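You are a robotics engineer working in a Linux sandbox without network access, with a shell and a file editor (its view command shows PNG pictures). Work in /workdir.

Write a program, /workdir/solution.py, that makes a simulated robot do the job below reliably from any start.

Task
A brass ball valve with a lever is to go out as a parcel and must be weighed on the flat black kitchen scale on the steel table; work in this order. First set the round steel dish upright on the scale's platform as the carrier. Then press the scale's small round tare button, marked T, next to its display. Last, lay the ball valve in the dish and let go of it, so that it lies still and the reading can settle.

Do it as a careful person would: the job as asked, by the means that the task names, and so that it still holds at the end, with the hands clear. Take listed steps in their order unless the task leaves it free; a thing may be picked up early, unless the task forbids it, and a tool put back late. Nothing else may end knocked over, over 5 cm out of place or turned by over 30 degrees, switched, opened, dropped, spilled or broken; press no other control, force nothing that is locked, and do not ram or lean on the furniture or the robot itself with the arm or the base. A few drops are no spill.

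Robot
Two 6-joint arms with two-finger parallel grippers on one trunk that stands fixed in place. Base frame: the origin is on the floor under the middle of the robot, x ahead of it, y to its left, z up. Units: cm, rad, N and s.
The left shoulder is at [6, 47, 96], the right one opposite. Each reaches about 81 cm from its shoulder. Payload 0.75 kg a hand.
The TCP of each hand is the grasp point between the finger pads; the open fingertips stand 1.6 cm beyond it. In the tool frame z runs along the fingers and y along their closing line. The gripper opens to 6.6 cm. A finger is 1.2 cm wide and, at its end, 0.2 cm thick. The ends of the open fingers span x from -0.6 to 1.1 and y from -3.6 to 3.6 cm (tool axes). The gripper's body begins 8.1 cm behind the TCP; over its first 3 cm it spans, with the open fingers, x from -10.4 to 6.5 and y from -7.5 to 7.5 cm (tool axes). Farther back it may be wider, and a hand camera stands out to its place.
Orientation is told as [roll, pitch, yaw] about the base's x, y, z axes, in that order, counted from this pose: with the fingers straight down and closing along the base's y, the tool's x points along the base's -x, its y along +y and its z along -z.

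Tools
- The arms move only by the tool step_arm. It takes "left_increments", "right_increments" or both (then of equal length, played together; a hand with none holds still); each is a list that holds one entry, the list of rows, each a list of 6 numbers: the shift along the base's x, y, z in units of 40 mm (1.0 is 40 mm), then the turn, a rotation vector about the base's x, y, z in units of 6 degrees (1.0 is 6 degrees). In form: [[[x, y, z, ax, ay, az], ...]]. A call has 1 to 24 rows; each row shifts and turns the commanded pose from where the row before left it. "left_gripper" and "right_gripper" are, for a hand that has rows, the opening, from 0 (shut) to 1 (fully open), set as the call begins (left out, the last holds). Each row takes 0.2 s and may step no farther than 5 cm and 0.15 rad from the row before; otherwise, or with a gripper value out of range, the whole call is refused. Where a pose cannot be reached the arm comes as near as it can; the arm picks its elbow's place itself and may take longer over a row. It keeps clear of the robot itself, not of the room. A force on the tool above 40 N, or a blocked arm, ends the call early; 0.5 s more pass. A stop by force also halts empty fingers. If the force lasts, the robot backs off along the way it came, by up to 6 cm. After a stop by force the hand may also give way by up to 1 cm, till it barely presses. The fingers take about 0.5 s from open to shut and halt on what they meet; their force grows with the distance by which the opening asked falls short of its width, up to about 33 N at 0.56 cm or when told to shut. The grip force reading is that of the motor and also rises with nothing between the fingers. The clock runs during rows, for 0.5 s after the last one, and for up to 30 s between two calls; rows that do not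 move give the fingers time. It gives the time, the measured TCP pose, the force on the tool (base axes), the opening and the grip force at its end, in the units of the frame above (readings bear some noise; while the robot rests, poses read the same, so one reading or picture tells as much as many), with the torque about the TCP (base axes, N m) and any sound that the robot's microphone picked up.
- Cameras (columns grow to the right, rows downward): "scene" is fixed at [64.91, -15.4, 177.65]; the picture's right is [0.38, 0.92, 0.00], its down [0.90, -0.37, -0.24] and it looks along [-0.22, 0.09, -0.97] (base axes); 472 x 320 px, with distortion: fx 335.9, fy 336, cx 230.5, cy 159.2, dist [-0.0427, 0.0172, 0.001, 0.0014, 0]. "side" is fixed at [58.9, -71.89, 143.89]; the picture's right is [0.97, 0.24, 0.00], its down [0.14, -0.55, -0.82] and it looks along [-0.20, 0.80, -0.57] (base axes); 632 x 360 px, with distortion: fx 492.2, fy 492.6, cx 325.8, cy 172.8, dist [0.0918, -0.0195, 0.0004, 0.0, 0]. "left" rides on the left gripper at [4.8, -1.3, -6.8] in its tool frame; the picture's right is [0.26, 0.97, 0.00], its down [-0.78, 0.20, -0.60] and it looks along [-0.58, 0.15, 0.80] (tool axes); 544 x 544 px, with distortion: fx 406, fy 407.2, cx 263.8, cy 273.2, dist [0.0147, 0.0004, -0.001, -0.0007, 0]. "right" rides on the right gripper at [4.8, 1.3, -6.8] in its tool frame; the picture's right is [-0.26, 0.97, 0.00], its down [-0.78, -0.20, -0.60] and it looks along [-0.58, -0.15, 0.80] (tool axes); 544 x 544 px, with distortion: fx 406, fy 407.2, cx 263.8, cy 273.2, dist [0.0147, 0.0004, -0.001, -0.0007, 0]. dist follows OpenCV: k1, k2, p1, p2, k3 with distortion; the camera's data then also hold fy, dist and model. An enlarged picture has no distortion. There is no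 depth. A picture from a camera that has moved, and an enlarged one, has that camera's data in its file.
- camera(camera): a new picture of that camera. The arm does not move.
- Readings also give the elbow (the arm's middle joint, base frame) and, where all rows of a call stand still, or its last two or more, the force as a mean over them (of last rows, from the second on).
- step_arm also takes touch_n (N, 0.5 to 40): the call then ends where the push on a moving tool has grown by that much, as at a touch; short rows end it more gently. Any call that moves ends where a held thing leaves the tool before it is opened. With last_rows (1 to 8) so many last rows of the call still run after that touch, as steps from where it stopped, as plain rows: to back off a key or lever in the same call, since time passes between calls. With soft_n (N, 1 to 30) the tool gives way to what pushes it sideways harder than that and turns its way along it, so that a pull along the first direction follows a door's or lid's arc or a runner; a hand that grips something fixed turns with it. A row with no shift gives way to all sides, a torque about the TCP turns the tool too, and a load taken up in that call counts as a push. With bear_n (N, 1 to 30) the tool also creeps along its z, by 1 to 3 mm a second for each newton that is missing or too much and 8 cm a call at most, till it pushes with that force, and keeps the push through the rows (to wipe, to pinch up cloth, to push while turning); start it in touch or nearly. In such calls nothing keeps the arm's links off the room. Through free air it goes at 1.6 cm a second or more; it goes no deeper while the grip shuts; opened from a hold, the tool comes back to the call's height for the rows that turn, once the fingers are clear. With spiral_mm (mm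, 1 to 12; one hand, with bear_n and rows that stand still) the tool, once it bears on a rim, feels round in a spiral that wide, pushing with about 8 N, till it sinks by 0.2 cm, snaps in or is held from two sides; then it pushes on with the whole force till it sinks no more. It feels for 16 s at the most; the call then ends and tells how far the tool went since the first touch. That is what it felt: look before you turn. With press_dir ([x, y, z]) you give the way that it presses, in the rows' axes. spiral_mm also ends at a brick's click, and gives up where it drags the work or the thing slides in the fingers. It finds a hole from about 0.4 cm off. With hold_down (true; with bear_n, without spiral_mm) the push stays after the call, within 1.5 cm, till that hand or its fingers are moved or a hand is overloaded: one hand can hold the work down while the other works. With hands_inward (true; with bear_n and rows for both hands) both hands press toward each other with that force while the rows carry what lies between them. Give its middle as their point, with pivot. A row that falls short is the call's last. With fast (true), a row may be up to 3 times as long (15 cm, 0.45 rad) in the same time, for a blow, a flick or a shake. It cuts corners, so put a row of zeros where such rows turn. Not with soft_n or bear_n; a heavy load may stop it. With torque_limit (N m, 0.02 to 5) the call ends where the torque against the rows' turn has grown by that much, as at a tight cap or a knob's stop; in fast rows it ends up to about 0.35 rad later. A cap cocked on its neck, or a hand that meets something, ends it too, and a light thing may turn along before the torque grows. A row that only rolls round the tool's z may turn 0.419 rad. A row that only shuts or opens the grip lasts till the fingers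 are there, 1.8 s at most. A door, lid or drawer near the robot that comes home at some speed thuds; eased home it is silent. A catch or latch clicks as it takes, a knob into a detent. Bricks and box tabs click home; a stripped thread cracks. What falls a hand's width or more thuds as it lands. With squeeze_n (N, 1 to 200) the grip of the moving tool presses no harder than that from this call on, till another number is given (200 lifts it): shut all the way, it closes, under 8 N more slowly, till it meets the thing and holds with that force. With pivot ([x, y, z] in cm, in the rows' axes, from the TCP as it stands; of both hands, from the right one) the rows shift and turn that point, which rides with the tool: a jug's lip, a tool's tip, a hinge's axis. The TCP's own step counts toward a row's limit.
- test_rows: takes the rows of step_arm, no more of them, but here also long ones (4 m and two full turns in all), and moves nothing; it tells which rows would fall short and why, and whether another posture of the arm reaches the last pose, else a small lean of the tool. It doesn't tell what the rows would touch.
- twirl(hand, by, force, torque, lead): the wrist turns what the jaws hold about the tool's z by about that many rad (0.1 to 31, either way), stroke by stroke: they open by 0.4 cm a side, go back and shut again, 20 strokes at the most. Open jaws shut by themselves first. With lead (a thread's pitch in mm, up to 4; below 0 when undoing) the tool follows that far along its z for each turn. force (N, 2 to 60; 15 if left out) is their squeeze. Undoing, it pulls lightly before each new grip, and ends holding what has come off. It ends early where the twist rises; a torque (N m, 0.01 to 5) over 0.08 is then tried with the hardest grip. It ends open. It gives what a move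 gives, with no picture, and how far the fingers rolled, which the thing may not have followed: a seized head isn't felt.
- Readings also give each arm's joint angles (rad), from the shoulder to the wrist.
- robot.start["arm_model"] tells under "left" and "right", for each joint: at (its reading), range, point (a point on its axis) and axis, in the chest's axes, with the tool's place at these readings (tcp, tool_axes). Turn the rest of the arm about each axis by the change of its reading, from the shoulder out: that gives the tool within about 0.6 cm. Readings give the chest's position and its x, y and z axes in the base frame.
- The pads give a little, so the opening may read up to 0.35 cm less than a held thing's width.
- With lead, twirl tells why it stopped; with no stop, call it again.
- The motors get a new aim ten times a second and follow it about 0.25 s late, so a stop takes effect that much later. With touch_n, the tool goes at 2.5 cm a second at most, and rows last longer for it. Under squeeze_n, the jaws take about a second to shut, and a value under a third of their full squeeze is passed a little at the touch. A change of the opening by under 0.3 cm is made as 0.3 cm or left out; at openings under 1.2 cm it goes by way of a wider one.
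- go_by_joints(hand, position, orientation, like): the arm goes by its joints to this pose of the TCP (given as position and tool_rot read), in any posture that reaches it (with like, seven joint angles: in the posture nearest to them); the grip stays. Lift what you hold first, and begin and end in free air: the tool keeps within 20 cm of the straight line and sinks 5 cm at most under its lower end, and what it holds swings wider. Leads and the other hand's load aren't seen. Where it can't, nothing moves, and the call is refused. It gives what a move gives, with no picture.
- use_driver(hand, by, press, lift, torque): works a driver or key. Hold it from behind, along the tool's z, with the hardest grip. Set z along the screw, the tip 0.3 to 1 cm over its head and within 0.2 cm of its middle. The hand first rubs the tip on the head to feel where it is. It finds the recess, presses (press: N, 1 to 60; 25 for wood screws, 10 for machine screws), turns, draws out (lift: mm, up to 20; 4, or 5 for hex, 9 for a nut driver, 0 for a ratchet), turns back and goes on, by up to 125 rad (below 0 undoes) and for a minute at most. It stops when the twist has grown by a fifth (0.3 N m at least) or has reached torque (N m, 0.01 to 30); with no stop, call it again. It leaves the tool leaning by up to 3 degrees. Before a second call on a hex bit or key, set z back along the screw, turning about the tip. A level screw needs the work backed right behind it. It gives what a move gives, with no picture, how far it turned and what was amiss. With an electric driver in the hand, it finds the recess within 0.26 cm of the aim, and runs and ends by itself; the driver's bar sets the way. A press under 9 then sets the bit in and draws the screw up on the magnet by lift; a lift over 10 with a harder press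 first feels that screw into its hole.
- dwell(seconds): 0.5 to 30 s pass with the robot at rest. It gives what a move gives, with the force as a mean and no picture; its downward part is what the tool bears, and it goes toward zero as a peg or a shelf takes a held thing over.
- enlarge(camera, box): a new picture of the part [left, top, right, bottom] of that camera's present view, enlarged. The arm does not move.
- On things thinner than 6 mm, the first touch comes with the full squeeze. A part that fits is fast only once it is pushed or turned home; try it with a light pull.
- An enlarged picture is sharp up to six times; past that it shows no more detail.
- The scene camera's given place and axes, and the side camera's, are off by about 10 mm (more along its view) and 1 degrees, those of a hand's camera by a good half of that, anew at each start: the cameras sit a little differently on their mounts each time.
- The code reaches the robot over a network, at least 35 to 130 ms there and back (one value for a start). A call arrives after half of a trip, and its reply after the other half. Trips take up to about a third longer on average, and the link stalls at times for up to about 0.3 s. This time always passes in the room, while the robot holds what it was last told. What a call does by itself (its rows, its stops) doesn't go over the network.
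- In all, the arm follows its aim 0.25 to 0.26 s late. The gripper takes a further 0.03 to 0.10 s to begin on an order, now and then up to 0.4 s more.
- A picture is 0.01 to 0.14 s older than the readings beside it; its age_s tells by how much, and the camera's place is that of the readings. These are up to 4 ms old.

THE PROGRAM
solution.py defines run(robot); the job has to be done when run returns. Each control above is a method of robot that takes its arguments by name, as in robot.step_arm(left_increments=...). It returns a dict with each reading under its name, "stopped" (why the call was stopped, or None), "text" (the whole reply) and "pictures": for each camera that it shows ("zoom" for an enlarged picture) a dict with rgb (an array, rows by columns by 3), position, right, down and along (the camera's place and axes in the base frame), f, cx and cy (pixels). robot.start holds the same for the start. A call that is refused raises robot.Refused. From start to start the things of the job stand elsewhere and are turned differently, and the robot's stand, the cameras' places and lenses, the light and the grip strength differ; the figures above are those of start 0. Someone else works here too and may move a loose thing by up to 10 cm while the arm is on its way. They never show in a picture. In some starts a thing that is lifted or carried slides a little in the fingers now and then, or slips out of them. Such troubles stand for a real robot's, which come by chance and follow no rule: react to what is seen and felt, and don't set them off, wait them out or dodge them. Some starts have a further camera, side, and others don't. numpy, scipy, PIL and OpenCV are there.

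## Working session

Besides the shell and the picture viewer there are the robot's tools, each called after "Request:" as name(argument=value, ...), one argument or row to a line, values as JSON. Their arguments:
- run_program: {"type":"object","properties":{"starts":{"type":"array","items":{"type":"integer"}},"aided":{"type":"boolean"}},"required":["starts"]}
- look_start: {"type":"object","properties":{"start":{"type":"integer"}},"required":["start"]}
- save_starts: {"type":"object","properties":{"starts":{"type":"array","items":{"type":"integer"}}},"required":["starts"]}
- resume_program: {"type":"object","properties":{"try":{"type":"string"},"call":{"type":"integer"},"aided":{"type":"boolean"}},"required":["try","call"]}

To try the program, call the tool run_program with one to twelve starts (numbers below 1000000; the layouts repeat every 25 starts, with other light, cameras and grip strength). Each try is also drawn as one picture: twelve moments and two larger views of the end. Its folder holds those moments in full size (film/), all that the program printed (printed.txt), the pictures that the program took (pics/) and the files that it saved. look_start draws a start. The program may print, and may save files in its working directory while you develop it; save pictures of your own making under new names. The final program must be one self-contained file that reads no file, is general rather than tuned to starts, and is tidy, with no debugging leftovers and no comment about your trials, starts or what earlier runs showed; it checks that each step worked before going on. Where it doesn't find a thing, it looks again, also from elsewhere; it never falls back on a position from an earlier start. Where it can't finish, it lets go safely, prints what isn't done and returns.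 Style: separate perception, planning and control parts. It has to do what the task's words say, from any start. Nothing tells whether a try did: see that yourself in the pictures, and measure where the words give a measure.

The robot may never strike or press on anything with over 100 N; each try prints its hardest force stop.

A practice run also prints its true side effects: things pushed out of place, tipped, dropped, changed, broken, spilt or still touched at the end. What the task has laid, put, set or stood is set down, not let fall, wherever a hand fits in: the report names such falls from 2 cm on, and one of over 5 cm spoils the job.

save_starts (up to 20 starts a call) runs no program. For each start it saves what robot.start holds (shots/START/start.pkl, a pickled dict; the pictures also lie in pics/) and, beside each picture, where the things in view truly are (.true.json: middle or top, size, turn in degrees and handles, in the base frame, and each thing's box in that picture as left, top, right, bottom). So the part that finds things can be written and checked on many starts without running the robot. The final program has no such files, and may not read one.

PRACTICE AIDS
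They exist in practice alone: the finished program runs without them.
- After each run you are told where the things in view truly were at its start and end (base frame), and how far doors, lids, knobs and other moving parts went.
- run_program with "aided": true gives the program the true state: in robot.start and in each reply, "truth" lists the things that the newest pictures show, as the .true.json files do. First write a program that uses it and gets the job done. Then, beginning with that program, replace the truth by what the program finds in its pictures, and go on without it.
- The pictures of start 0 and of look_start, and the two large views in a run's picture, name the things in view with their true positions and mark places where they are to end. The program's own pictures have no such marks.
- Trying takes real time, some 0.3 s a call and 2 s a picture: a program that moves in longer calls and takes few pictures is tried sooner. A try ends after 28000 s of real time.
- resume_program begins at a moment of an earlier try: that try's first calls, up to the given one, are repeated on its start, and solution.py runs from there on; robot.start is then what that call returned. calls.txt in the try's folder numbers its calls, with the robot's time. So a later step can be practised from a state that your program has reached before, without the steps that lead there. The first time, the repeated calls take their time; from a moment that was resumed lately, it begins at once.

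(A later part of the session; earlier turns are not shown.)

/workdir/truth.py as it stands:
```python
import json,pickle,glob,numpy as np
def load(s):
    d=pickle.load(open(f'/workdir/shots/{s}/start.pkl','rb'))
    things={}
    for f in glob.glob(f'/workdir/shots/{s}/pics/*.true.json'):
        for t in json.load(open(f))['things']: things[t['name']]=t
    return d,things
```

```bash
cd /workdir && cat src/c_planning.py
```

```text
# ======================================================================================= Planning
# Every pose of a hand gets a strain: well under 1 when it is easy, and rising steeply toward the
# end of the arm's reach, the joints' limits and anything that the hand could touch.

STRAIN_LIMIT = 14.0


@dataclass
class World:
    """Where things are believed to be."""
    table: float = TABLE_HEIGHT
    scale: np.ndarray = None
    dish: np.ndarray = None
    valve: np.ndarray = None
    bottle: np.ndarray = None
    proven_top: tuple = None  # the least and greatest x and y that are known to be table

    def without(self, name):
        return replace(self, **{name: None})

    def over_scale(self, pose):
        return self.scale is not None and bool(
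            (abs(apply(inverse(self.scale), origin(pose))[:2]) < SCALE_HALF).all())

    def frame(self, name):
        return level_frame(getattr(self, name))

    def prove_top(self):
        """Take the box round the three things, as they stand now, to be table."""
        corners = np.concatenate([apply(self.scale, slab(((-11.0, 8.5), (11.0, 8.5)), 0, 0)),
                                  circle(origin(self.dish), DISH_RIM, 4),
                                  circle(origin(self.valve), VALVE_HALF, 4)])[:, :2]
        self.proven_top = corners.min(0), corners.max(0)

    def dish_is_placed(self, tolerance):
        return bool(distance(self.dish, self.scale @ shift(*PAN)) < tolerance)

    def valve_is_in_dish(self):
        return self.valve is not None and distance(self.valve, self.dish) < 4.0

    def resting_height(self, name, pose):
        """The height that the pose of the dish or the valve has when it rests at this place."""
        height = self.table + SCALE_HEIGHT * self.over_scale(pose)
        if name == "dish":
            return height
        if self.dish is not None and distance(pose, self.dish) < DISH_FLOOR:
            height = self.dish[2, 3] + DISH_FLOOR_HEIGHT
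        return height + VALVE_BORE_HEIGHT

    def gap_to_supports(self, points):
        gap = points[..., 2] - self.table
        if self.scale is not None:
            local = apply(inverse(self.scale), points)
            beside = np.linalg.norm(np.maximum(abs(local[..., :2]) - SCALE_HALF, 0), axis=-1)
            gap = np.minimum(gap, np.where(beside > 0, np.hypot(beside, local[..., 2].clip(0)),
                                           local[..., 2]))
        return gap

    def gap_to_things(self, points):
        gap = np.full(points.shape[:-1], np.inf)
        if self.dish is not None:
            local = apply(inverse(self.dish), points)
            section = np.stack([np.linalg.norm(local[..., :2], axis=-1), local[..., 2]], -1)
            gap = np.minimum(gap, gap_to_bar(section, (6.1, 0.3), (7.2, DISH_HEIGHT), 0.2))
        if self.valve is not None:
            gap = np.minimum(gap, gap_to_valve(apply(inverse(self.valve), points)))
        if self.bottle is not None:
            local = apply(inverse(self.bottle), points)
            local[..., 2] -= local[..., 2].clip(0, BOTTLE_HEIGHT - 1)
            half = BOTTLE_HALF[0] - BOTTLE_HALF[1]
            gap = np.minimum(gap, gap_to_bar(local, (-half, 0, 0), (half, 0, 0), BOTTLE_HALF[1]))
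        return gap


def gap_to_bar(points, first, second, radius):
    points, axis = points - first, np.subtract(second, first)
    share = (points @ axis / (axis @ axis)).clip(0, 1)
    return np.linalg.norm(points - share[..., None] * axis, axis=-1) - radius


def gap_to_lever(points):
    return gap_to_bar(points, (0, 0, 2.8), (3.7, 0, 3.1), 0.8)


def gap_to_valve(points):
    return np.minimum(gap_to_bar(points, (-3.1, 0, 0), (3.1, 0, 0), 1.6), gap_to_lever(points))


def hand_balls(opening):
    """The hand as balls in the tool frame: centres, radii, and how near the table each may come."""
    fingers = finger_corners(opening, (0.0, 1.5, 3.0, 5.0))
    allowance = np.broadcast_to(np.array([1.5, 0.9, 0.3, 0.0])[:, None, None], fingers.shape[:-1])
    body = [(0, side * (opening / 2 + 0.7), -6.0, 1.8) for side in (-1, 1)]
    body += [(x, y, -9.2, 1.2) for x in (-1.5, 1.5) for y in (-6.4, -3.6, 3.6, 6.4)]
    body += [(5.2, y, -7.5, 1.2) for y in (-1.4, 1.4)]
    body += [(0, 0, -10.5, 3.3), (-7.8, 0, -11.0, 3.2), (0, 0, -15.5, 3.5), (0, 0, -21.0, 4.5)]
    body = np.array(body)
    return (np.concatenate([fingers.reshape(-1, 3), body[:, :3]]),
            np.r_[np.zeros(allowance.size), body[:, 3]], np.r_[allowance.ravel(), 0 * body[:, 3]])


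def thing_balls(name):
    """The dish or the valve as centres and radii of balls in its own frame."""
    if name == "dish":
        rims = [circle((0, 0, DISH_HEIGHT - 0.3), DISH_RIM - 0.3, 16), circle((0, 0, 0.3), 5.9, 16)]
        return np.concatenate(rims), 0.3
    return np.array([(-3.0, 0, 0), (0, 0, 0), (3.0, 0, 0), (3.0, 0, 2.0)]), VALVE_RADIUS


class Linkage:
    """An arm's geometry. The joints: waist, shoulder, elbow, forearm roll, wrist bend and roll."""
    UPPER_ARM, FOREARM, HAND = 30.585, 30.005, 19.97

    def __init__(self, shoulder):
        self.shoulder = np.asarray(shoulder, float)
        self.skew = np.zeros(3)  # the turn from the tool's axes as they read to the true ones

    def as_read(self, tool):
        return twisted(tool, -self.skew)

    def stretch(self, reading):
        return np.linalg.norm(apply(reading, (0, 0, -self.HAND)) - self.shoulder, axis=-1)

    def bearing(self, pose):
        offset = origin(pose) - self.shoulder
        return np.arctan2(offset[..., 1], offset[..., 0])

    def joints(self, reading):
        a, b = self.UPPER_ARM, self.FOREARM
        x, y, z = np.moveaxis(apply(reading, (0, 0, -self.HAND)) - self.shoulder, -1, 0)
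        span = self.stretch(reading).clip(5.0, a + b - 0.01)
        waist = np.arctan2(y, x)
        shoulder = np.arctan2(z, np.hypot(x, y)) + np.arccos((a * a + span ** 2 - b * b) / (2 * a * span))
        elbow = np.arccos((span ** 2 - a * a - b * b) / (2 * a * b))
        wrist = turn("y", shoulder - elbow) @ turn("z", -waist) @ reading @ turn("y", -np.pi / 2)
        return np.stack([waist, shoulder, elbow, np.arctan2(wrist[..., 1, 0], -wrist[..., 2, 0]),
                         np.arccos(wrist[..., 0, 0].clip(-1, 1)),
                         np.arctan2(wrist[..., 0, 1], wrist[..., 0, 2])], -1)

    def reading(self, joints):
        waist, shoulder, elbow, forearm, bend, roll = np.moveaxis(joints, -1, 0)
        return (shift(*self.shoulder) @ turn("z", waist) @ turn("y", -shoulder)
                @ shift(self.UPPER_ARM, 0, 0) @ turn("y", elbow) @ shift(self.FOREARM, 0, 0)
                @ turn("x", forearm) @ turn("y", bend) @ turn("x", roll) @ shift(self.HAND, 0, 0)
                @ turn("y", np.pi / 2))

    def strain(self, tool):
        reading = self.as_read(tool)
        stretch = self.stretch(reading)
        _, _, _, forearm, bend, roll = np.moveaxis(self.joints(reading), -1, 0)
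        return (barrier(stretch - 58.6, 0.65) + barrier(30 - stretch, 2.0)
                + barrier(0.36 - bend, 0.06) + barrier(bend - 1.98, 0.06)
                + barrier(abs(forearm) - 1.6, 0.15) + barrier(abs(roll) - 2.5, 0.14))


def barrier(excess, width):
    return np.exp(np.minimum(excess / width, 12.0))


def strain(arm, world, tools, opening, margin=0.0, load=None):
    """The strain of tool poses; margin is extra room to keep, and load a Grip on a carried thing."""
    flat = tools.reshape(-1, 4, 4)
    total = arm.strain(flat)
    centres, radii, allowance = hand_balls(opening)
    reachable = np.flatnonzero(total < 20 * STRAIN_LIMIT)
    for part in (reachable[first:first + 4000] for first in range(0, len(reachable), 4000)):
        points = apply(flat[part], centres).reshape(-1, 3)
        gap = np.minimum(world.gap_to_supports(points).reshape(-1, len(radii)) + allowance,
                         world.gap_to_things(points).reshape(-1, len(radii))) - radii
        total[part] += barrier(1.2 + margin - gap.min(1), 0.5)
        if load is not None:
            balls, radius = thing_balls(load.name)
            points = apply(flat[part] @ inverse(load.hold), balls).reshape(-1, 3)
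            gap = np.minimum(world.gap_to_supports(points), world.gap_to_things(points)) - radius
            total[part] += barrier(1.2 - gap.reshape(-1, len(balls)).min(1), 0.4)
    return total.reshape(tools.shape[:-2])


@dataclass
class Grip:
    """A way to hold a thing; the tool's poses are given in the thing's level frame."""
    name: str
    take: np.ndarray  # as the fingers shut
    lift: np.ndarray  # as the thing leaves its support
    hold: np.ndarray  # when the thing, sagging a little or lined up by the pads, hangs level
    opening: float  # on the way in and out
    width: tuple  # the least and most that the shut fingers may read
    doubt: float  # how much less it is liked than the best of grips


def dish_grips():
    """Grips on the dish's wall."""
    grips = []
    for angle, roll in zip(*grid(np.arange(0, 360, 15) * DEG, (-np.pi / 2, np.pi / 2))):
        take, hold = (turn("z", angle) @ shift(-7.0, 0, 3.35) @ leaning(0, lean * DEG, roll)
                      @ shift(-0.35, 0, 0) for lean in (15, 19))
        grips.append(Grip("dish", take, hold, hold, 4.2, (0.08, 0.9), 0.0))
    return grips


def valve_grips(valve, plain=False):
    """Grips across the valve's body or a nut that keep off its lever.

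    Unless plain, some are narrow, and some askew: their pads line the valve up as they shut.
    """
    places = [(-2.95, 1.5), *([(0.0, 0.0), (2.95, 2.5)] if is_upright(valve) else [])]
    styles = [(FULL_OPENING, 0)]
    if not plain:
        styles += [(5.0, 0), *((FULL_OPENING, askew) for askew in (-30, -20, -10, 10, 20, 30))]
    into_valve, grips = inverse(valve) @ level_frame(valve), []
    for (place, doubt), (opening, askew) in itertools.product(places, styles):
        if abs(askew) > 20 and not place:
            continue
        width = 2 * (VALVE_FLAT if place else VALVE_RADIUS)
        fingers = finger_corners(width + 0.2, np.arange(6.0)).reshape(-1, 3)
        for way, lean in zip(*grid((0, np.pi), np.arange(0, 58, 7) * DEG)):
            take, hold = (shift(place, 0, 0) @ leaning(way + angle, lean) @ shift(-0.25, 0, -0.6)
                          for angle in (askew * DEG, 0.0))
            if gap_to_lever(apply(into_valve @ np.stack([take, hold]), fingers)).min() > 0.3:
                extra = lean ** 2 + 0.5 * (FULL_OPENING - opening) + (askew / 13) ** 2
                grips.append(Grip("valve", take, take, hold, opening, (2.1, 3.8), doubt + extra))
    return grips


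def grips_for(name, pose, plain=False):
    return dish_grips() if name == "dish" else valve_grips(pose, plain)


def backed_off(tool):
    """The pose from which the open fingers go in, and to which they come out."""
    return shift(0, 0, 1.8) @ tool @ shift(0, 0, -5.0)


def carrying_lift(name, final):
    """How far above its resting place a thing is carried; the valve has to clear the dish's rim."""
    return DISH_HEIGHT - DISH_FLOOR_HEIGHT + 1.6 if final and name == "valve" else 2.2


def handling_strain(arm, world, grip, places, lift, taking):
    """The strain of taking a thing at these places, or of setting it down there."""
    tools = places @ (grip.take if taking else grip.hold)
    poses = np.stack([tools, shift(0, 0, lift) @ tools, backed_off(tools)])
    return strain(arm, world, poses, grip.opening).max(0)


def final_places(world, name):
    """Where the thing may end, and how much less each place is liked than the very middle."""
    yaws = np.arange(0, 360, 10) * DEG
    if name == "dish":
        return shift(*apply(world.scale, PAN)) @ turn("z", yaws), 0 * yaws
    yaw, along, across = grid(yaws, (-0.9, 0.0, 0.9), (-1.2, 0.0, 1.2))
    middle = shift(*origin(world.dish)[:2], world.resting_height(name, world.dish))
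    return middle @ turn("z", yaw) @ shift(along, across, 0), 1.5 * along ** 2 + 0.5 * across ** 2


def spare_places(arms, world, name):
    """Free places on the table where one hand can leave a thing for the other, with their doubt."""
    inset, height = (6.0, 0.0) if name == "dish" else (4.0, VALVE_BORE_HEIGHT)
    x, y = grid(*(np.arange(low + inset, high - inset, 2.0) for low, high in zip(*world.proven_top)))
    places = shift(x, y, world.table + height)[:, None] @ turn("z", np.arange(0, 360, 15) * DEG)
    places = places.reshape(-1, 4, 4)
    balls, radius = thing_balls(name)
    points, others = apply(places, balls), replace(world.without(name), table=-np.inf)
    room = (np.minimum(others.gap_to_supports(points), others.gap_to_things(points)) - radius).min(1)
    farness = np.max([distance(places, shift(*arm.shoulder)) for arm in arms.values()], 0)
    chosen = [index for index in np.argsort(farness) if room[index] > 1.2][:1000]
    return places[chosen], barrier(2.0 - room[chosen], 0.8)


@dataclass
class Transfer:
    hand: str
    grip: Grip
    place: np.ndarray
    final: bool
    cost: float


class TransferPlanner:
    """Chooses hand, grip and place that bring a thing to its goal, or where another hand can.

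    With aside, the thing is only put out of the way.
    """
    RELAY_COST = 5.0

    def __init__(self, arms, world, name, aside=False):
        self.arms, self.world, self.name, self.aside = arms, world.without(name), name, aside
        self.pose = getattr(world, name)
        self.finals, self.final_doubt = final_places(world, name)
        self.spares, self.spare_doubt = spare_places(arms, world, name)

    def costs(self, hand, grip, places, final=False, taking=False):
        lift = carrying_lift(self.name, final)
        cost = handling_strain(self.arms[hand], self.world, grip, places, lift, taking)
        return np.where(cost < STRAIN_LIMIT, cost, np.inf)

    def swing(self, places):
        angle = (heading(places) - heading(self.pose) + np.pi) % (2 * np.pi) - np.pi
        return 0.2 * abs(angle) + 0.02 * distance(self.pose, places)

    def finish(self, hand, grip):
        cost = self.costs(hand, grip, self.finals, final=True)
        cost += self.final_doubt + self.swing(self.finals)
        return Transfer(hand, grip, self.finals[cost.argmin()], True, cost.min())

    def onward(self):
        """For each spare place, the least cost of going on from there to the goal."""
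        onward = np.full(len(self.spares), 2 * STRAIN_LIMIT if self.aside else np.inf)
        for hand, grip in itertools.product(self.arms, grips_for(self.name, self.pose, plain=True)):
            rest = grip.doubt + self.finish(hand, grip).cost
            better = onward > rest
            onward[better] = np.minimum(
                onward[better], rest + self.costs(hand, grip, self.spares[better], taking=True))
        return onward

    def set_down(self, hand, grip):
        """The best place for the thing once it is held in this way."""
        best = self.finish(hand, grip)
        if self.aside:
            best.cost = np.inf
        if best.cost > self.RELAY_COST:
            rest = self.RELAY_COST + self.onward + self.spare_doubt + self.swing(self.spares)
            useful = np.flatnonzero(rest < best.cost)
            cost = rest[useful] + self.costs(hand, grip, self.spares[useful])
            if cost.min(initial=np.inf) < best.cost:
                best = Transfer(hand, grip, self.spares[useful[cost.argmin()]], False, cost.min())
        return best

    def plan(self, favourite=None):
        """The best transfer from where the thing is, or None; its cost is that of the taking."""
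        takes = [(grip.doubt + float(self.costs(hand, grip, level_frame(self.pose), taking=True)),
                  hand, grip) for hand in self.arms for grip in grips_for(self.name, self.pose)]
        best, least = None, np.inf
        for cost, hand, grip in sorted(takes, key=lambda take: take[0]):
            if cost - 1.5 >= least:
                break
            transfer = self.set_down(hand, grip)
            total = cost + transfer.cost - 1.5 * (hand == favourite)
            if total < least:
                best, least = replace(transfer, cost=cost), total
        return best


FINGERTIP = shift(-0.47, 0, -1.567)  # the tool's pose, seen from the tip of the shut fingers


@dataclass
class Spin:
    """A push of the shut fingers on a nut, which swings the valve round on its foot."""
    hand: str
    path: np.ndarray  # tool poses in the valve's level frame; the first is clear of the nut
    cost: float  # of the push and of taking the valve afterward


def plan_spin(arms, world):
    """The push that best turns the valve to where a hand can take it, or None."""
    frame, others = level_frame(world.valve), world.without("valve")
    angles = np.arange(-180, 180, 10) * DEG
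    takes = np.min([grip.doubt + handling_strain(arm, others, grip, frame @ turn("z", angles), 2, True)
                    for arm in arms.values() for grip in valve_grips(world.valve)], 0)
    takes = (np.roll(takes, 1) + 2 * takes + np.roll(takes, -1)) / 4
    apart = abs((angles[:, None] - angles + np.pi) % (2 * np.pi) - np.pi)
    outlook = (takes + (apart > 0) * (6 + 6 * apart)).min(1)

    nut, arc, way, lean = grid((-3.2, -2.6, 2.6, 3.2), angles[(abs(angles) > 0.3) & (abs(angles) < 1.6)],
                               np.array([-25, 0, 25]) * DEG, np.arange(24, 60, 5) * DEG)
    shares = np.r_[0, np.linspace(0, 1, 6)]
    turned = frame @ turn("z", np.outer(arc, shares))
    side = -np.sign(arc * nut)[:, None]
    tips = origin(turned @ shift(nut[:, None], side * (VALVE_FLAT + np.r_[2.0, [0.3] * 6]), -0.2))
    fingers = finger_corners(0.0, np.arange(6.0)).reshape(-1, 3)
    spins = []
    for hand, arm in arms.items():
        direction = arm.bearing(frame) + way
        tools = shift(*np.moveaxis(tips, -1, 0)) @ leaning(direction, lean)[:, None] @ FINGERTIP
        entry = np.stack([tools[:, 0], backed_off(tools[:, 0])], 1)
        cost = np.maximum(strain(arm, world, entry, 0.0).max(1), strain(arm, others, tools, 0.0).max(1))
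        ahead = side * np.sin(heading(turned) - direction[:, None])
        lever = gap_to_lever(apply(inverse(turned @ inverse(frame) @ world.valve) @ tools, fingers))
        cost[(cost > STRAIN_LIMIT) | (ahead.min(1) < 0.1) | (lever.min((1, 2)) < 0.4)] = np.inf
        cost += np.interp(arc, angles, outlook) + 0.5 * abs(arc) + 3.2 - abs(nut) + way ** 2
        spins.append(Spin(hand, inverse(frame) @ tools[cost.argmin()], cost.min()))
    return min((spin for spin in spins if np.isfinite(spin.cost)), key=lambda s: s.cost, default=None)


def plan_handling(arms, world, name, aside=False, favourite=None):
    """The Transfer to make next, or a Spin where the valve lies too awkwardly for one."""
    transfer = TransferPlanner(arms, world, name, aside).plan(favourite)
    if name == "valve" and (not transfer or transfer.cost > 6.0):
        spin = plan_spin(arms, world)
        if spin and (not transfer or spin.cost + 1.0 < transfer.cost):
            return spin
    if not transfer:
        raise Setback(f"no hand can take the {name} where it is")
    return transfer


def plan_press(arms, world):
    """The hand and the tool's pose with the shut fingers' tip on the tare button."""
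    options = []
    for hand, arm in arms.items():
        button = world.scale @ shift(*BUTTON)
        way, lean = grid(np.arange(-60, 61, 15) * DEG, np.arange(0, 41, 5) * DEG)
        tools = shift(*origin(button)) @ leaning(arm.bearing(button) + way, lean) @ FINGERTIP
        cost = np.maximum(strain(arm, world, tools, 0.0), strain(arm, world, shift(0, 0, 4) @ tools, 0.0))
        cost += 0.3 * way ** 2 + 4 * lean ** 2
        options.append((cost.min(), hand, tools[cost.argmin()]))
    cost, hand, tool = min(options, key=lambda option: option[0])
    if cost > STRAIN_LIMIT:
        raise Setback("no hand reaches the tare button")
    return hand, tool


def plan_viewpoint(arm, world, mount, target, reach, like=None):
    """A tool pose from which the camera sees a point from about reach cm, above the fingertips."""
    way, lean, factor = grid(np.arange(-90, 91, 15) * DEG, np.arange(-20, 46, 5) * DEG, (1, 1.2, 1.5, 1.9))
    place = shift(*target)
    in_tool = apply(mount, np.outer(reach * factor, (-0.03, -0.19, 0.98)))
    tools = place @ leaning(arm.bearing(place) + way, lean) @ shift(*-in_tool.T)
    cost = strain(arm, world, tools, FULL_OPENING, margin=2.5) + 2 * (factor - 1) + 1.5 * lean ** 2
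    sight = np.linspace(origin(tools @ mount), target, 14, axis=1)
    cost += barrier(2.0 - World(bottle=world.bottle).gap_to_things(sight[:, :-4]).min(1), 1.0)
    cost += 0.4 * (abs(way) if like is None else np.linalg.norm(rotation_between(like, tools), axis=-1))
    if cost.min() > STRAIN_LIMIT:
        raise Setback("no place to look from")
    return tools[cost.argmin()]


def plan_route(arm, world, start, goal, opening, load=None):
    """Tool poses to pass on the way to a goal. A carried thing stays level and low."""
    random = np.random.default_rng(0)
    steps = np.linspace(0, 1, 13)[1:]
    margin = 0.0 if load else 1.0
    ends = strain(arm, world, np.stack([start, goal]), opening, margin, load)
    for stops, count in ((1, 300), (2, 1500)):
        boldness = np.linspace(0, 1, count)[:, None, None]
        vias = blend(start, goal, np.sort(random.uniform(0.1, 0.9, (count, stops))))
        vias[..., :3, 3] += boldness * random.normal((0, 0, 2), (10, 10, 4), (count, stops, 3))
        tilt = 0.0 if load else 0.3
        vias = twisted(vias, boldness * random.normal(0, (tilt, tilt, 0.9 * stops), (count, stops, 3)))
        knots = np.concatenate([np.tile(start, (count, 1, 1, 1)), vias, np.tile(goal, (count, 1, 1, 1))], 1)
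        paths = blend(knots[:, :-1, None], knots[:, 1:, None], steps).reshape(count, -1, 4, 4)
        strains = strain(arm, world, paths, opening, margin, load)
        legs = (np.linalg.norm(np.diff(origin(knots), axis=1), axis=-1)
                + 10 * np.linalg.norm(rotation_between(knots[:, :-1], knots[:, 1:]), axis=-1))
        effort = strains + (0.5 * (paths[..., 2, 3] - min(start[2, 3], goal[2, 3])) if load else 0.0)
        cost = ((1 + effort.reshape(count, stops + 1, -1).mean(-1)) * legs).sum(1)
        cost[strains.max(1) > max(STRAIN_LIMIT / 2, 1.3 * ends.max())] = np.inf
        if np.isfinite(cost.min()):
            return list(knots[cost.argmin(), 1:])
    raise Setback("no free way for the hand")
```

```bash
cd /workdir && cat src/d_control.py; cat dev/tail.py; cat build.py; cat dev/ed.py; cat dev/lib.py
```

```text
# ======================================================================================== Control

class Arm(Linkage):
    """Moves one hand. Each joint is aimed past its goal by the slack that its friction takes up."""
    SLACK = np.array([0.002, 0.019, 0.007, 0.002, 0.004, 0.002])

    def __init__(self, robot, hand):
        side = 1 if hand == "left" else -1
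        super().__init__(np.add(robot.start["chest position"], (6.0, 47.0 * side, 0.0)))
        self.robot, self.hand = robot, hand
        self.home = shift(29.0, 33.0 * side, 110.0) @ leaning(0.0, 0.0)
        self.state = robot.start
        self.opening = FULL_OPENING
        self.rebase()

    def rebase(self):
        """Take the commanded pose to lie where the tool is, as it does after a stop."""
        self.aim = self.measured()
        self.way = np.zeros(6)
        self.offset, self.tilt = np.zeros(3), np.eye(4)

    def measured(self):
        pose = shift(*self.state[f"{self.hand}_position"])
        pose[:3, :3] = Rotation.from_euler("xyz", self.state[f"{self.hand}_tool_rot"]).as_matrix()
        return pose @ turn("y", np.pi)

    def pose(self):
        return twisted(self.measured(), self.skew)

    def width(self):
        return self.state[f"{self.hand}_gripper_width"]

    def send(self, aims, **options):
        """Command the tool through these poses, a row for each."""
        rows = []
        for aim in aims:
            step, twist = origin(aim) - origin(self.aim), rotation_between(self.aim, aim)
            count = 1 + int(max(np.linalg.norm(step) / 4.5, np.linalg.norm(twist) / 0.14))
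            rows += [(np.r_[step / 4.0, twist / (6 * DEG)] / count).tolist()] * count
            self.aim = aim
        for first in range(0, len(rows), 24):
            self.state = self.robot.step_arm(**{f"{self.hand}_increments": [rows[first:first + 24]]}, **options)
            if self.state["stopped"]:
                self.rebase()
                raise Setback(f"the {self.hand} arm was stopped: {self.state['stopped']}")

    def aims_for(self, tools, since):
        """The commands that make the tool pass these poses, coming from the pose since."""
        last, aims = self.joints(self.as_read(since)), []
        for joints in self.joints(self.as_read(tools)):
            moving = abs(joints - last) > 0.0015
            self.way = np.where(moving, np.sign(joints - last), self.way)
            last = np.where(moving, joints, last)
            aims.append(shift(*self.offset) @ self.reading(joints + self.SLACK * self.way) @ self.tilt)
        return aims

    def glide(self, knots, pace):
        """Command a smooth way through the poses, at about pace cm a row."""
        ends = np.stack([self.pose(), *knots])
        shifts = np.linalg.norm(np.diff(origin(ends), axis=0), axis=1)
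        turns = np.linalg.norm(rotation_between(ends[:-1], ends[1:]), axis=1)
        legs = np.maximum(shifts / pace, turns / min(0.1, 0.06 * pace)) + 1e-6
        marks = np.r_[0, np.cumsum(legs)]
        even = np.linspace(0, 1, int(1.25 * marks[-1]) + 2)[1:]
        along = marks[-1] * (even - 0.4 * np.sin(2 * np.pi * even) / (2 * np.pi))
        leg = np.searchsorted(marks, along).clip(1, len(legs)) - 1
        tools = blend(ends[leg], ends[leg + 1], (along - marks[leg]) / legs[leg])
        aims = self.aims_for(tools, ends[0])
        self.send(aims + aims[-1:])

    def move(self, knots, pace, tolerance=np.inf):
        """Go through the poses and learn from the miss; try twice more to get within tolerance."""
        goal = knots[-1]
        for attempt in range(3):
            self.glide([goal] if attempt else knots, pace)
            miss = origin(goal) - origin(self.pose())
            if np.linalg.norm(miss) > (1.6 if attempt == 2 else 3.5):
                self.rebase()
                raise Setback(f"the {self.hand} hand did not get to its goal")
            self.offset += 0.8 * miss
            self.tilt = self.tilt @ blend(np.eye(4), inverse(shift(*miss) @ self.pose()) @ goal, 0.8)
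            if np.linalg.norm(miss) < tolerance:
                return

    def feel_down(self, depth, press):
        """Sink by up to depth cm, till a click or till the tool stays press cm behind its aim."""
        start = last = self.pose()
        for sunk in np.arange(0.4, depth + press + 0.4, 0.4):
            goal = shift(0, 0, -sunk) @ start
            self.send(self.aims_for(blend(last, goal, (0.5, 1.0)), last))
            last = goal
            if self.heard("click") or self.pose()[2, 3] - goal[2, 3] > press:
                return True
        return False

    def heard(self, sound):
        return sound in str(self.state.get("heard"))

    def ease(self):
        """Stop pressing, without moving."""
        self.way = np.zeros(6)
        self.send([shift(*self.offset) @ self.measured() @ self.tilt])

    def set_opening(self, opening):
        if opening != self.opening or (opening and abs(self.width() - opening) > 0.5):
            self.opening = opening
            self.send([self.aim] * 4, **{f"{self.hand}_gripper": opening / FULL_OPENING})


# ---- development tail
import pickle, time, traceback, functools
np.set_printoptions(precision=2, suppress=True, linewidth=200)
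_LOG = []
_OUT = open('trace.txt', 'w')
import builtins
def print(*a, **k):
    builtins.print(*a, file=_OUT, flush=True)
    if not str(a[0]).startswith('['): builtins.print(*a)
_TRUTH = {}
class _Spy:
    def __init__(s, robot):
        s.r = robot; s.start = robot.start; s.Refused = robot.Refused; s.state = robot.start; s.n = 0
        for t in robot.start.get('truth', []): _TRUTH[t['name']] = t
    def __getattr__(s, name):
        f = getattr(s.r, name)
        def call(**k):
            r = f(**k); s.n += 1
            if 'left_position' in r: s.state = r
            for t in r.get('truth', []): _TRUTH[t['name']] = t
            job = _JOB[0] if _JOB else None
            _LOG.append((name, dict(r, args=k, n=s.n, state={a: b for a, b in s.state.items() if a not in ('pictures', 'truth')},
                skew=job and {h: a.skew.copy() for h, a in job.arms.items()}, mounts=job and dict(job.eyes.mounts), fixed=job and dict(job.eyes.fixed), world=job and dict(vars(job.world)), aim=job and {h: a.aim.copy() for h, a in job.arms.items()})))
            if 'out of reach' in r.get('text', ''): print('   !! out of reach at call', s.n)
            if r.get('stopped'): print('   !! stopped at call', s.n, r['stopped'])
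            if r.get('heard'): print('   !! heard', s.n, r['heard'])
            return r
        return call
_JOB = []
def _ps(T):
    return 'None' if T is None else '%s yaw %.0f tilt %.0f' % (origin(T), heading(T) / DEG, np.arccos(np.clip(abs(T[2, 2]), 0, 1)) / DEG)
_NAMES = {'valve': 'ball valve', 'dish': 'steel parts dish', 'scale': 'kitchen scale', 'bottle': 'washing-up liquid'}
def _ts(name):
    t = _TRUTH.get(_NAMES.get(name))
    return '' if not t else '| true %s yaw %s tilt %s' % (t.get('centre'), t.get('yaw'), t.get('tilt'))
def _fmt(a):
    if isinstance(a, Arm): return a.hand
    if isinstance(a, Grip): return 'Grip(%s at %s lean %.0f askew %.0f open %.1f)' % (a.name, origin(a.take), np.arccos(-a.take[2, 2]) / DEG, rotation_between(a.hold, a.take)[2] / DEG, a.opening)
    if isinstance(a, Transfer): return 'Transfer(%s %s to %s final %s cost %.1f)' % (a.hand, _fmt(a.grip), _ps(a.place), a.final, a.cost)
    if isinstance(a, Spin): return 'Spin(%s %s -> %s lean %.0f cost %.1f)' % (a.hand, origin(a.path[1] @ inverse(FINGERTIP)), origin(a.path[-1] @ inverse(FINGERTIP)), np.arccos(-a.path[0][2, 2]) / DEG, a.cost)
    if isinstance(a, Sighting): return 'Sighting(%s cam %s score %.2f)' % (_ps(a.pose), a.camera_turn / DEG, a.score)
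    if isinstance(a, np.ndarray) and a.shape == (4, 4): return _ps(a)
    if isinstance(a, (list, tuple)) or isinstance(a, np.ndarray) and a.ndim == 3: return '%d..' % len(a) + _fmt(a[-1])
    if isinstance(a, View): return 'view'
    if isinstance(a, float): return '%.2f' % a
    return str(a)[:90]
def _trace(cls, name, before=False, extra=None):
    f = getattr(cls, name, None)
    if f is None: return
    @functools.wraps(f)
    def g(self, *a, **k):
        spy = _JOB[0].robot
        if before: print('[%d %.0fs] > %s(%s)' % (spy.n, spy.state['clock'], name, ', '.join(map(_fmt, a))))
        t = time.process_time(); r = f(self, *a, **k)
        if not before: print('[%d %.0fs]   %s(%s) -> %s (%.1fs) %s' % (spy.n, spy.state['clock'], name, ', '.join(map(_fmt, a)), _fmt(r), time.process_time() - t, extra(self, a, r) if extra else ''))
        return r
    setattr(cls, name, g)
for _n in ('survey', 'calibrate', 'take', 'put', 'tare', 'search', 'recover', 'inspect', 'spin', 'check_result'): _trace(Job, _n, True)
_trace(Job, 'sight', extra=lambda s, a, r: _ts(a[0]))
_trace(Job, 'note_bottle', extra=lambda s, a, r: _ps(s.world.bottle) + _ts('bottle') + ' skew ' + str({h: x.skew / DEG for h, x in s.arms.items()}))
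for _n in ('plan_handling', 'display_is_zero'): _trace(Job, _n)
_trace(Job, 'follow', extra=lambda s, a, r: _ts(a[1]))
_trace(Arm, 'move', extra=lambda s, a, r: '%s err %s F %s w %.2f' % (s.hand, origin(s.pose()) - origin(a[0][-1]), s.state[s.hand + '_contact_force'], s.width()) + (_ts(_JOB[0].load[1].name) if _JOB[0].load else ''))
_trace(Arm, 'feel_down', extra=lambda s, a, r: '%s F %s w %.2f' % (_ps(s.pose()), s.state[s.hand + '_contact_force'], s.width()))
_so = Arm.set_opening
def _set_opening(s, o):
    n = s.robot.n; _so(s, o)
    if s.robot.n > n: print('[%d]   opening %s %.1f w %.2f %s' % (s.robot.n, s.hand, o, s.width(), _ts(_JOB[0].load[1].name) if _JOB[0].load else ''))
Arm.set_opening = _set_opening
def run(robot):
    spy = _Spy(robot)
    try:
        job = Job(spy); _JOB.append(job); job.run()
    except Exception:
        print(traceback.format_exc())
    finally:
        print('calls', spy.n, 'clock', spy.state['clock'])
        _OUT.close(); pickle.dump(_LOG, open('log.pkl', 'wb'))
import glob,sys
src=''.join(open(f).read() for f in sorted(glob.glob('/workdir/src/*.py')))
if 'final' not in sys.argv: src+=open('/workdir/dev/tail.py').read()
open('/workdir/solution.py','w').write(src)
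compile(src,'solution.py','exec')
print('built',len(src.splitlines()),'lines', 'final' if 'final' in sys.argv else 'dev')
A='/workdir/src/a_common.py'; B='/workdir/src/b_perception.py'; C='/workdir/src/c_planning.py'; D='/workdir/src/d_control.py'; E='/workdir/src/e_job.py'
def sub(path, old, new, count=1):
    s=open(path).read()
    assert s.count(old)>=1, (path, old)
    open(path,'w').write(s.replace(old,new) if count==0 else s.replace(old,new,count))
def between(path, first, last, new):
    s=open(path).read(); i=s.index(first); j=len(s) if last is None else s.index(last,i+1)
    open(path,'w').write(s[:i]+new+s[j:])
import sys,pickle,time,glob,os
sys.path.insert(0,'/workdir')
from mont import mont
from truth import load
for _f in sorted(glob.glob('/workdir/src/*.py')): exec(compile(open(_f).read(),_f,'exec'))
np.set_printoptions(precision=2,suppress=True,linewidth=200)
def rpose(r,h):
    T=shift(*r[h+'_position']); T[:3,:3]=Rotation.from_euler('xyz',r[h+'_tool_rot']).as_matrix(); return T@turn('y',np.pi)
def draw(view,outline,s,im=None,col=(0,255,0),z=1):
    if im is None: im=cv2.resize((view.rgb[...,::-1]*(0.6+0.4*view.clear[...,None])).astype(np.uint8),None,fx=z,fy=z,interpolation=cv2.INTER_CUBIC)
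    u,_=outline.project(view,view.relative(s.pose,np.r_[s.camera_turn,np.zeros(5)]))
    for p in u: cv2.circle(im,tuple((((p+.5)*z-.5)*16).clip(-1e5,1e5).astype(int).tolist()),12,col,-1,cv2.LINE_AA,4)
    return im
def log(r): return pickle.load(open((glob.glob(f'/workdir/runs/{r}/log.pkl') or glob.glob(f'/workdir/runs/{r}*/log.pkl'))[0],'rb'))
def truth(x,n): 
    for t in x.get('truth',[]): 
        if t['name']==n: return t
_cal={}
def logview(r,i,st,L=None):
    L=L or log(r); d,T=load(st); x=L[i][1]; k,p=list(x['pictures'].items())[0]; v=View(p)
    if k in HANDS:
        if (st,k) not in _cal:
            w=View(d['pictures'][k]); P=rpose(d,k)
            f=finger_outline(d[k+'_gripper_width']).fit(w,P,spreads(.4*DEG,.6,.6),samples=6000,tolerance=.3)
            _cal[st,k]=inverse(f.pose)@twisted(w.pose,f.camera_turn)
        P=rpose(x['state'],k); v.pivot=origin(P); v.pose=P@_cal[st,k]
        for f in finger_corners(x['state'][k+'_gripper_width'],(0,5.5)): v.cover(apply(P,f.reshape(-1,3)))
    for t in x.get('truth',[]): T[t['name']]=t
    return v,T
def drawvalve(v,f,im=None,z=1,crop=True):
    if im is None: im=cv2.resize((v.rgb[...,::-1]*(0.6+0.4*v.clear[...,None])).astype(np.uint8),None,fx=z,fy=z,interpolation=cv2.INTER_CUBIC)
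    M=v.relative(f.pose,np.r_[f.camera_turn,np.zeros(5)])
    for P,t in VALVE_PARTS:
        h=cv2.convexHull((((v.pinhole(apply(M,P))+.5)*z-.5)*16).clip(-1e5,1e5).astype(np.int32)); cv2.polylines(im,[h],True,(0,255,0) if t else (255,128,0),1,cv2.LINE_AA,4)
    if crop:
        u=(v.pinhole(origin(M))*z).astype(int); r=int(7*z*v.focal[0]/M[2,3]); 
        c=im[max(0,u[1]-r):max(0,u[1]+r),max(0,u[0]-r):max(0,u[0]+r)]
        if c.size: im=c
    return im
def rollof(T): return np.arctan2(T[2,1],T[2,2])
```

```bash
cd /workdir && cat src/e_job.py
```

```text
# ======================================================================================== The job

class Eyes:
    """Takes pictures and keeps what has been learnt of the cameras' true places."""

    def __init__(self, robot):
        self.robot = robot
        self.fixed = {name: np.eye(4) for name in ("scene", "side") if name in robot.start["pictures"]}
        self.latest = {}
        self.mounts = {}

    def corrected(self, camera, picture):
        view = View(picture)
        view.pose = self.fixed[camera] @ view.pose
        view.pivot = origin(view.pose)
        return view

    def from_room(self, camera):
        self.latest[camera] = self.corrected(camera, self.robot.camera(camera=camera)["pictures"][camera])
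        return self.latest[camera]

    def close_up(self, camera, point, radius):
        """An enlarged view of a fixed camera round a point, or None if it doesn't show it."""
        whole = self.latest[camera]
        if not whole.shows(point):
            return None
        size = np.array(whole.size)
        half = size * min(radius * whole.pixels_per_cm(point) / size[1], 0.5)
        centre = whole.pixels(point).clip(half, size - half)
        box = [int(value) for value in (*(centre - half), *(centre + half))]
        return self.corrected(camera, self.robot.enlarge(camera=camera, box=box)["pictures"]["zoom"])

    def register(self, camera, scale):
        """Correct a fixed camera's place, so that it sees the scale where a hand has seen it."""
        view = self.from_room(camera)
        fit = find_scale(view, scale, spreads(camera=0.7 * DEG, level=1.4, height=1.2))
        if fit:
            pose = shift(*(origin(scale) - origin(fit.pose))) @ twisted(view.pose, fit.camera_turn)
            self.fixed[camera] = pose @ inverse(view.pose) @ self.fixed[camera]
            view.pose, view.pivot = pose, origin(pose)

    def from_hand(self, arm):
        """A hand's view; the first one also finds how the camera sits, by the fingers in it."""
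        view = View(self.robot.camera(camera=arm.hand)["pictures"][arm.hand])
        if arm.hand not in self.mounts:
            fit = finger_outline(arm.width()).fit(view, arm.measured(), spreads(0.4 * DEG, 0.6, 0.6), 6000, 0.3)
            if fit.score < 0.7:
                raise Setback(f"the {arm.hand} camera doesn't show its fingers clearly")
            self.mounts[arm.hand] = inverse(fit.pose) @ twisted(view.pose, fit.camera_turn)
        view.pose, view.pivot = arm.pose() @ self.mounts[arm.hand], origin(arm.pose())
        for finger in finger_corners(arm.width(), (0.0, 5.5)):
            view.cover(apply(arm.pose(), finger.reshape(-1, 3)))
        return view


class Job:
    def __init__(self, robot):
        self.robot = robot
        self.arms = {hand: Arm(robot, hand) for hand in HANDS}
        self.eyes = Eyes(robot)
        self.world = World()
        self.calibrated = False
        self.tared = False
        self.load = None  # the arm, its grip and where the thing was taken, while one is held

    # ---- Moving about

    def travel(self, arm, goal, load=None, tolerance=np.inf):
        world = self.world.without(load.name) if load else self.world
        opening = arm.width() if load else arm.opening
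        arm.move(plan_route(arm, world, arm.pose(), goal, opening, load), 1.6 if load else 3.0, tolerance)

    def go_home(self):
        for arm in self.arms.values():
            if np.linalg.norm(origin(arm.pose()) - origin(arm.home)) > 3:
                self.travel(arm, arm.home)
            arm.set_opening(FULL_OPENING)

    def look(self, arm, target, reach, like=None):
        self.travel(arm, plan_viewpoint(arm, self.world, self.eyes.mounts[arm.hand], target, reach, like))
        arm.set_opening(FULL_OPENING)
        return self.eyes.from_hand(arm)

    # ---- Finding things

    def sight(self, name, view, loose, anywhere=False):
        """Look for a thing in a view, near its last place first; loose is the camera's spread."""
        world, last = self.world, getattr(self.world, name)
        spread = spreads(camera=loose, height=0.1 if self.calibrated and not loose else 0.5)
        if name == "scale":
            if world.dish is not None:
                view = hidden_by_dish(view, world.dish)
            fit = None if last is None else find_scale(view, last, spread + spreads(level=1.2, yaw=1 * DEG))
            if not fit and anywhere:
                fit = find_scale(view, shift(55, 0, world.table + SCALE_HEIGHT),
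                                 spreads(loose, 19.0, 0.8, 90 * DEG))
            return fit
        guess = shift(52, 0, 0) if last is None else last.copy()
        for _ in range(2):
            guess[2, 3] = world.resting_height(name, guess)
            if name == "valve":
                fit = find_valve(view, guess[2, 3], spread)
            else:
                fit = None if last is None else find_dish(view, guess, spread + spreads(level=1.2))
                if not fit and anywhere:
                    fit = find_dish(view, guess, spread + spreads(level=21.0))
            if not fit or abs(world.resting_height(name, fit.pose) - guess[2, 3]) < 0.5:
                break
            guess = last = fit.pose.copy()
        return fit

    def survey(self):
        """With the hands at home, find all three things, by the fixed cameras if they can."""
        self.go_home()
        missing = ["scale", "dish", "valve"]
        for camera in self.eyes.fixed:
            view = self.eyes.from_room(camera)
            for name in list(missing):
                fit = self.sight(name, view, 0.0, anywhere=True)
                if fit:
                    missing.remove(name)
                    setattr(self.world, name, fit.pose)
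            if not missing:
                return
        for name in missing:
            self.search(name)

    def search(self, name):
        """Sweep the table with the hands' cameras for a thing."""
        last = getattr(self.world, name)
        places = [] if last is None else [origin(last)]
        places += [(x, y, self.world.table) for x in (46, 64) for y in (-12, 14, -30, 32)]
        for place in places:
            arm = self.arms["left" if place[1] > 0 else "right"]
            if arm.hand not in self.eyes.mounts:
                self.eyes.from_hand(arm)
            view = self.look(arm, np.array(place, float), 36.0)
            fit = self.sight(name, view, (1.5 if self.calibrated else 3.5) * DEG, anywhere=True)
            self.go_home()
            if fit:
                return setattr(self.world, name, fit.pose)
        raise Setback(f"the {name} is nowhere to be seen")

    def calibrate(self):
        """Learn from the scale how each hand's camera and the fixed ones truly stand."""
        world, poses = self.world, {}
        self.note_bottle([self.eyes.from_hand(arm) for arm in self.arms.values()])
        for hand, arm in self.arms.items():
            for reach in (34.0, 44.0):
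                view = hidden_by_dish(self.look(arm, origin(world.scale), reach), world.dish)
                fit = find_scale(view, world.scale, spreads(4 * DEG, 1.6, 0.9, 0.6 * DEG))
                if fit:
                    break
            else:
                raise Setback(f"the {hand} camera doesn't find the scale")
            arm.skew = rotation_between(arm.measured(), twisted(arm.pose(), fit.camera_turn))
            poses[hand] = fit.pose
            self.go_home()
        world.scale = poses[min(poses, key=lambda hand: distance(poses[hand], self.arms[hand].home))]
        world.table = world.scale[2, 3] - SCALE_HEIGHT
        for camera in self.eyes.fixed:
            self.eyes.register(camera, world.scale)
        world.dish = world.valve = None
        self.calibrated = True
        self.survey()
        self.note_bottle([*self.eyes.latest.values(), *map(self.eyes.from_hand, self.arms.values())])
        world.prove_top()

    def note_bottle(self, views):
        pose = find_bottle(views, self.world.table)
        if pose is not None:
            self.world.bottle = pose

    def inspect(self, arm, name):
        """Measure a thing, and a bottle that stands near it, with the hand that is to handle it."""
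        world = self.world
        if world.bottle is not None and distance(world.bottle, getattr(world, name)) < 20:
            self.note_bottle([self.look(arm, apply(world.bottle, (0, 0, 4.0)), 32.0)])
        for reach in {"dish": (27.0, 38.0), "valve": (21.0, 34.0)}[name]:
            view = self.look(arm, origin(getattr(world, name)), reach)
            fit = self.sight(name, view, 1.5 * DEG, anywhere=True)
            if fit:
                return setattr(world, name, fit.pose)
        raise Setback(f"the {name} is no longer where it was seen")

    def follow(self, arm, name):
        """Check from close by that a thing is still in its place, and refine that."""
        last = getattr(self.world, name)
        fit = {"dish": follow_dish, "valve": follow_valve}[name](self.eyes.from_hand(arm), last)
        if name == "dish":
            return fit
        if not fit or fit.score < 0.72 or distance(fit.pose, last) > 1.5:
            raise Setback(f"the {name} has been moved")
        setattr(self.world, name, fit.pose)
        return fit

    def display_is_zero(self):
        """Read the display, by a fixed camera if one can, else by a hand's; None if none can."""
        middle = apply(self.world.scale, DISPLAY)
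        for camera in self.eyes.latest:
            view = self.eyes.close_up(camera, middle, 9.0)
            fit = view and self.sight("scale", view, 0.0)
            answer = fit and read_display(view, fit.pose)
            if answer is not None:
                return answer
        view = self.look(self.arms[plan_press(self.arms, self.world)[0]], middle, 20.0)
        fit = self.sight("scale", view, 1.5 * DEG)
        self.go_home()
        if fit:
            view.pose = twisted(view.pose, fit.camera_turn, view.pivot)
        return fit and read_display(view, fit.pose)

    # ---- The steps

    def plan_handling(self, name, aside, favourite=None):
        return plan_handling(self.arms, self.world, name, aside, favourite)

    def handle(self, name, aside=False):
        """Bring the dish or the valve a step nearer to its goal, or put it aside."""
        arm = self.arms[self.plan_handling(name, aside).hand]
        self.inspect(arm, name)
        plan = self.plan_handling(name, aside, arm.hand)
        if plan.hand != arm.hand:
            self.go_home()
            arm = self.arms[plan.hand]
        if isinstance(plan, Spin):
            self.spin(arm, plan.path)
        else:
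            self.take(arm, plan.grip)
            self.put(arm, plan.grip, plan.place, plan.final)

    def approach(self, arm, name, tool, opening):
        """Bring the hand to a pose given in a thing's level frame, watching the thing on the way."""
        arm.set_opening(opening)
        self.travel(arm, backed_off(self.world.frame(name) @ tool))
        for share in (0.45, 0.0):
            self.follow(arm, name)
            goal = self.world.frame(name) @ tool
            arm.move([blend(goal, backed_off(goal), share)], 0.8)
        self.follow(arm, name)
        goal = self.world.frame(name) @ tool
        if np.linalg.norm(origin(goal) - origin(arm.pose())) > 0.45:
            arm.move([goal], 0.6, tolerance=0.45)

    def spin(self, arm, path):
        self.approach(arm, "valve", path[0], 0.0)
        tools = self.world.frame("valve") @ path
        arm.move(tools[1:], 0.45)
        arm.move([shift(0, 0, 1.0) @ tools[-1] @ shift(0, 0, -2.0), backed_off(tools[-1])], 1.0)

    def take(self, arm, grip):
        self.approach(arm, grip.name, grip.take, grip.opening)
        frame = self.world.frame(grip.name)
        self.load = arm, grip, frame @ grip.lift
        arm.set_opening(0.0)
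        self.check_hold(arm, grip)
        arm.move([shift(0, 0, carrying_lift(grip.name, False)) @ frame @ grip.lift], 0.7, tolerance=0.7)

    def check_hold(self, arm, grip):
        if not grip.width[0] < arm.width() < grip.width[1]:
            raise Setback(f"the fingers don't hold the {grip.name}")

    def put(self, arm, grip, place, final):
        name, tool = grip.name, place @ grip.hold
        self.check_hold(arm, grip)
        self.travel(arm, shift(0, 0, carrying_lift(name, final)) @ tool, grip, tolerance=0.7)
        self.check_hold(arm, grip)
        self.set_down(arm, grip, tool)
        setattr(self.world, name, place @ inverse(self.world.frame(name)) @ getattr(self.world, name))

    def set_down(self, arm, grip, tool):
        arm.move([shift(0, 0, 1.1) @ tool], 0.7, tolerance=0.45)
        arm.feel_down(2.6, 0.6)
        arm.ease()
        arm.set_opening(grip.opening)
        self.load = None
        arm.move([backed_off(arm.pose())], 1.0)

    def tare(self):
        hand, tool = plan_press(self.arms, self.world)
        arm = self.arms[hand]
        view = self.look(arm, apply(self.world.scale, np.add(DISPLAY, BUTTON) / 2), 20.0, tool)
        fit = self.sight("scale", view, 1.5 * DEG)
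        if not fit:
            raise Setback("the scale is no longer where it was seen")
        self.world.scale = fit.pose
        tool = plan_press({hand: arm}, self.world)[1]
        arm.set_opening(0.0)
        self.travel(arm, shift(0, 0, 3.5) @ tool)
        arm.move([shift(0, 0, 1.0) @ tool], 0.7, tolerance=0.3)
        arm.feel_down(2.0, 0.8)
        clicked = arm.heard("click")
        arm.move([shift(0, 0, 4.0) @ tool], 1.0)
        self.go_home()
        zero = self.display_is_zero()
        self.tared = clicked if zero is None else zero

    def step(self):
        """Look how things stand and do the next thing; tells whether all is done."""
        self.survey()
        if not self.calibrated:
            self.calibrate()
        world = self.world
        placed = world.dish_is_placed(2.2 if self.tared else 1.4)
        self.tared &= placed
        if not self.tared and (world.valve_is_in_dish() or world.over_scale(world.valve)):
            self.handle("valve", aside=True)
        elif not placed:
            self.handle("dish")
        elif not self.tared:
            self.tare()
        elif not world.valve_is_in_dish():
            self.handle("valve")
        else:
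            self.robot.dwell(seconds=2.0)
            self.tared = not self.display_is_zero()
            return self.tared
        return False

    def run(self):
        for _ in range(24):
            try:
                if self.step():
                    print("Done: the dish is on the scale, the scale is tared and the valve lies in the dish.")
                    return
            except Setback as setback:
                print("Setback:", setback)
                self.recover()

    def recover(self):
        for arm in self.arms.values():
            if self.load and self.load[0] is arm:
                _, grip, tool = self.load
                if arm.width() > grip.width[0]:
                    if distance(arm.pose(), tool) > 1.5:
                        self.travel(arm, shift(0, 0, carrying_lift(grip.name, False)) @ tool, grip)
                    self.set_down(arm, grip, tool)
                self.load = None
            if arm.pose()[2, 3] < self.world.table + 9:
                arm.move([backed_off(arm.pose())], 1.0)


def hidden_by_dish(view, dish):
    """A copy of the view in which what the dish hides is left out."""
    view = copy.copy(view)
    view.clear = view.clear.copy()
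    view.cover(apply(dish, thing_balls("dish")[0] * (1.08, 1.08, 1.05)))
    return view


def run(robot):
    Job(robot).run()
```

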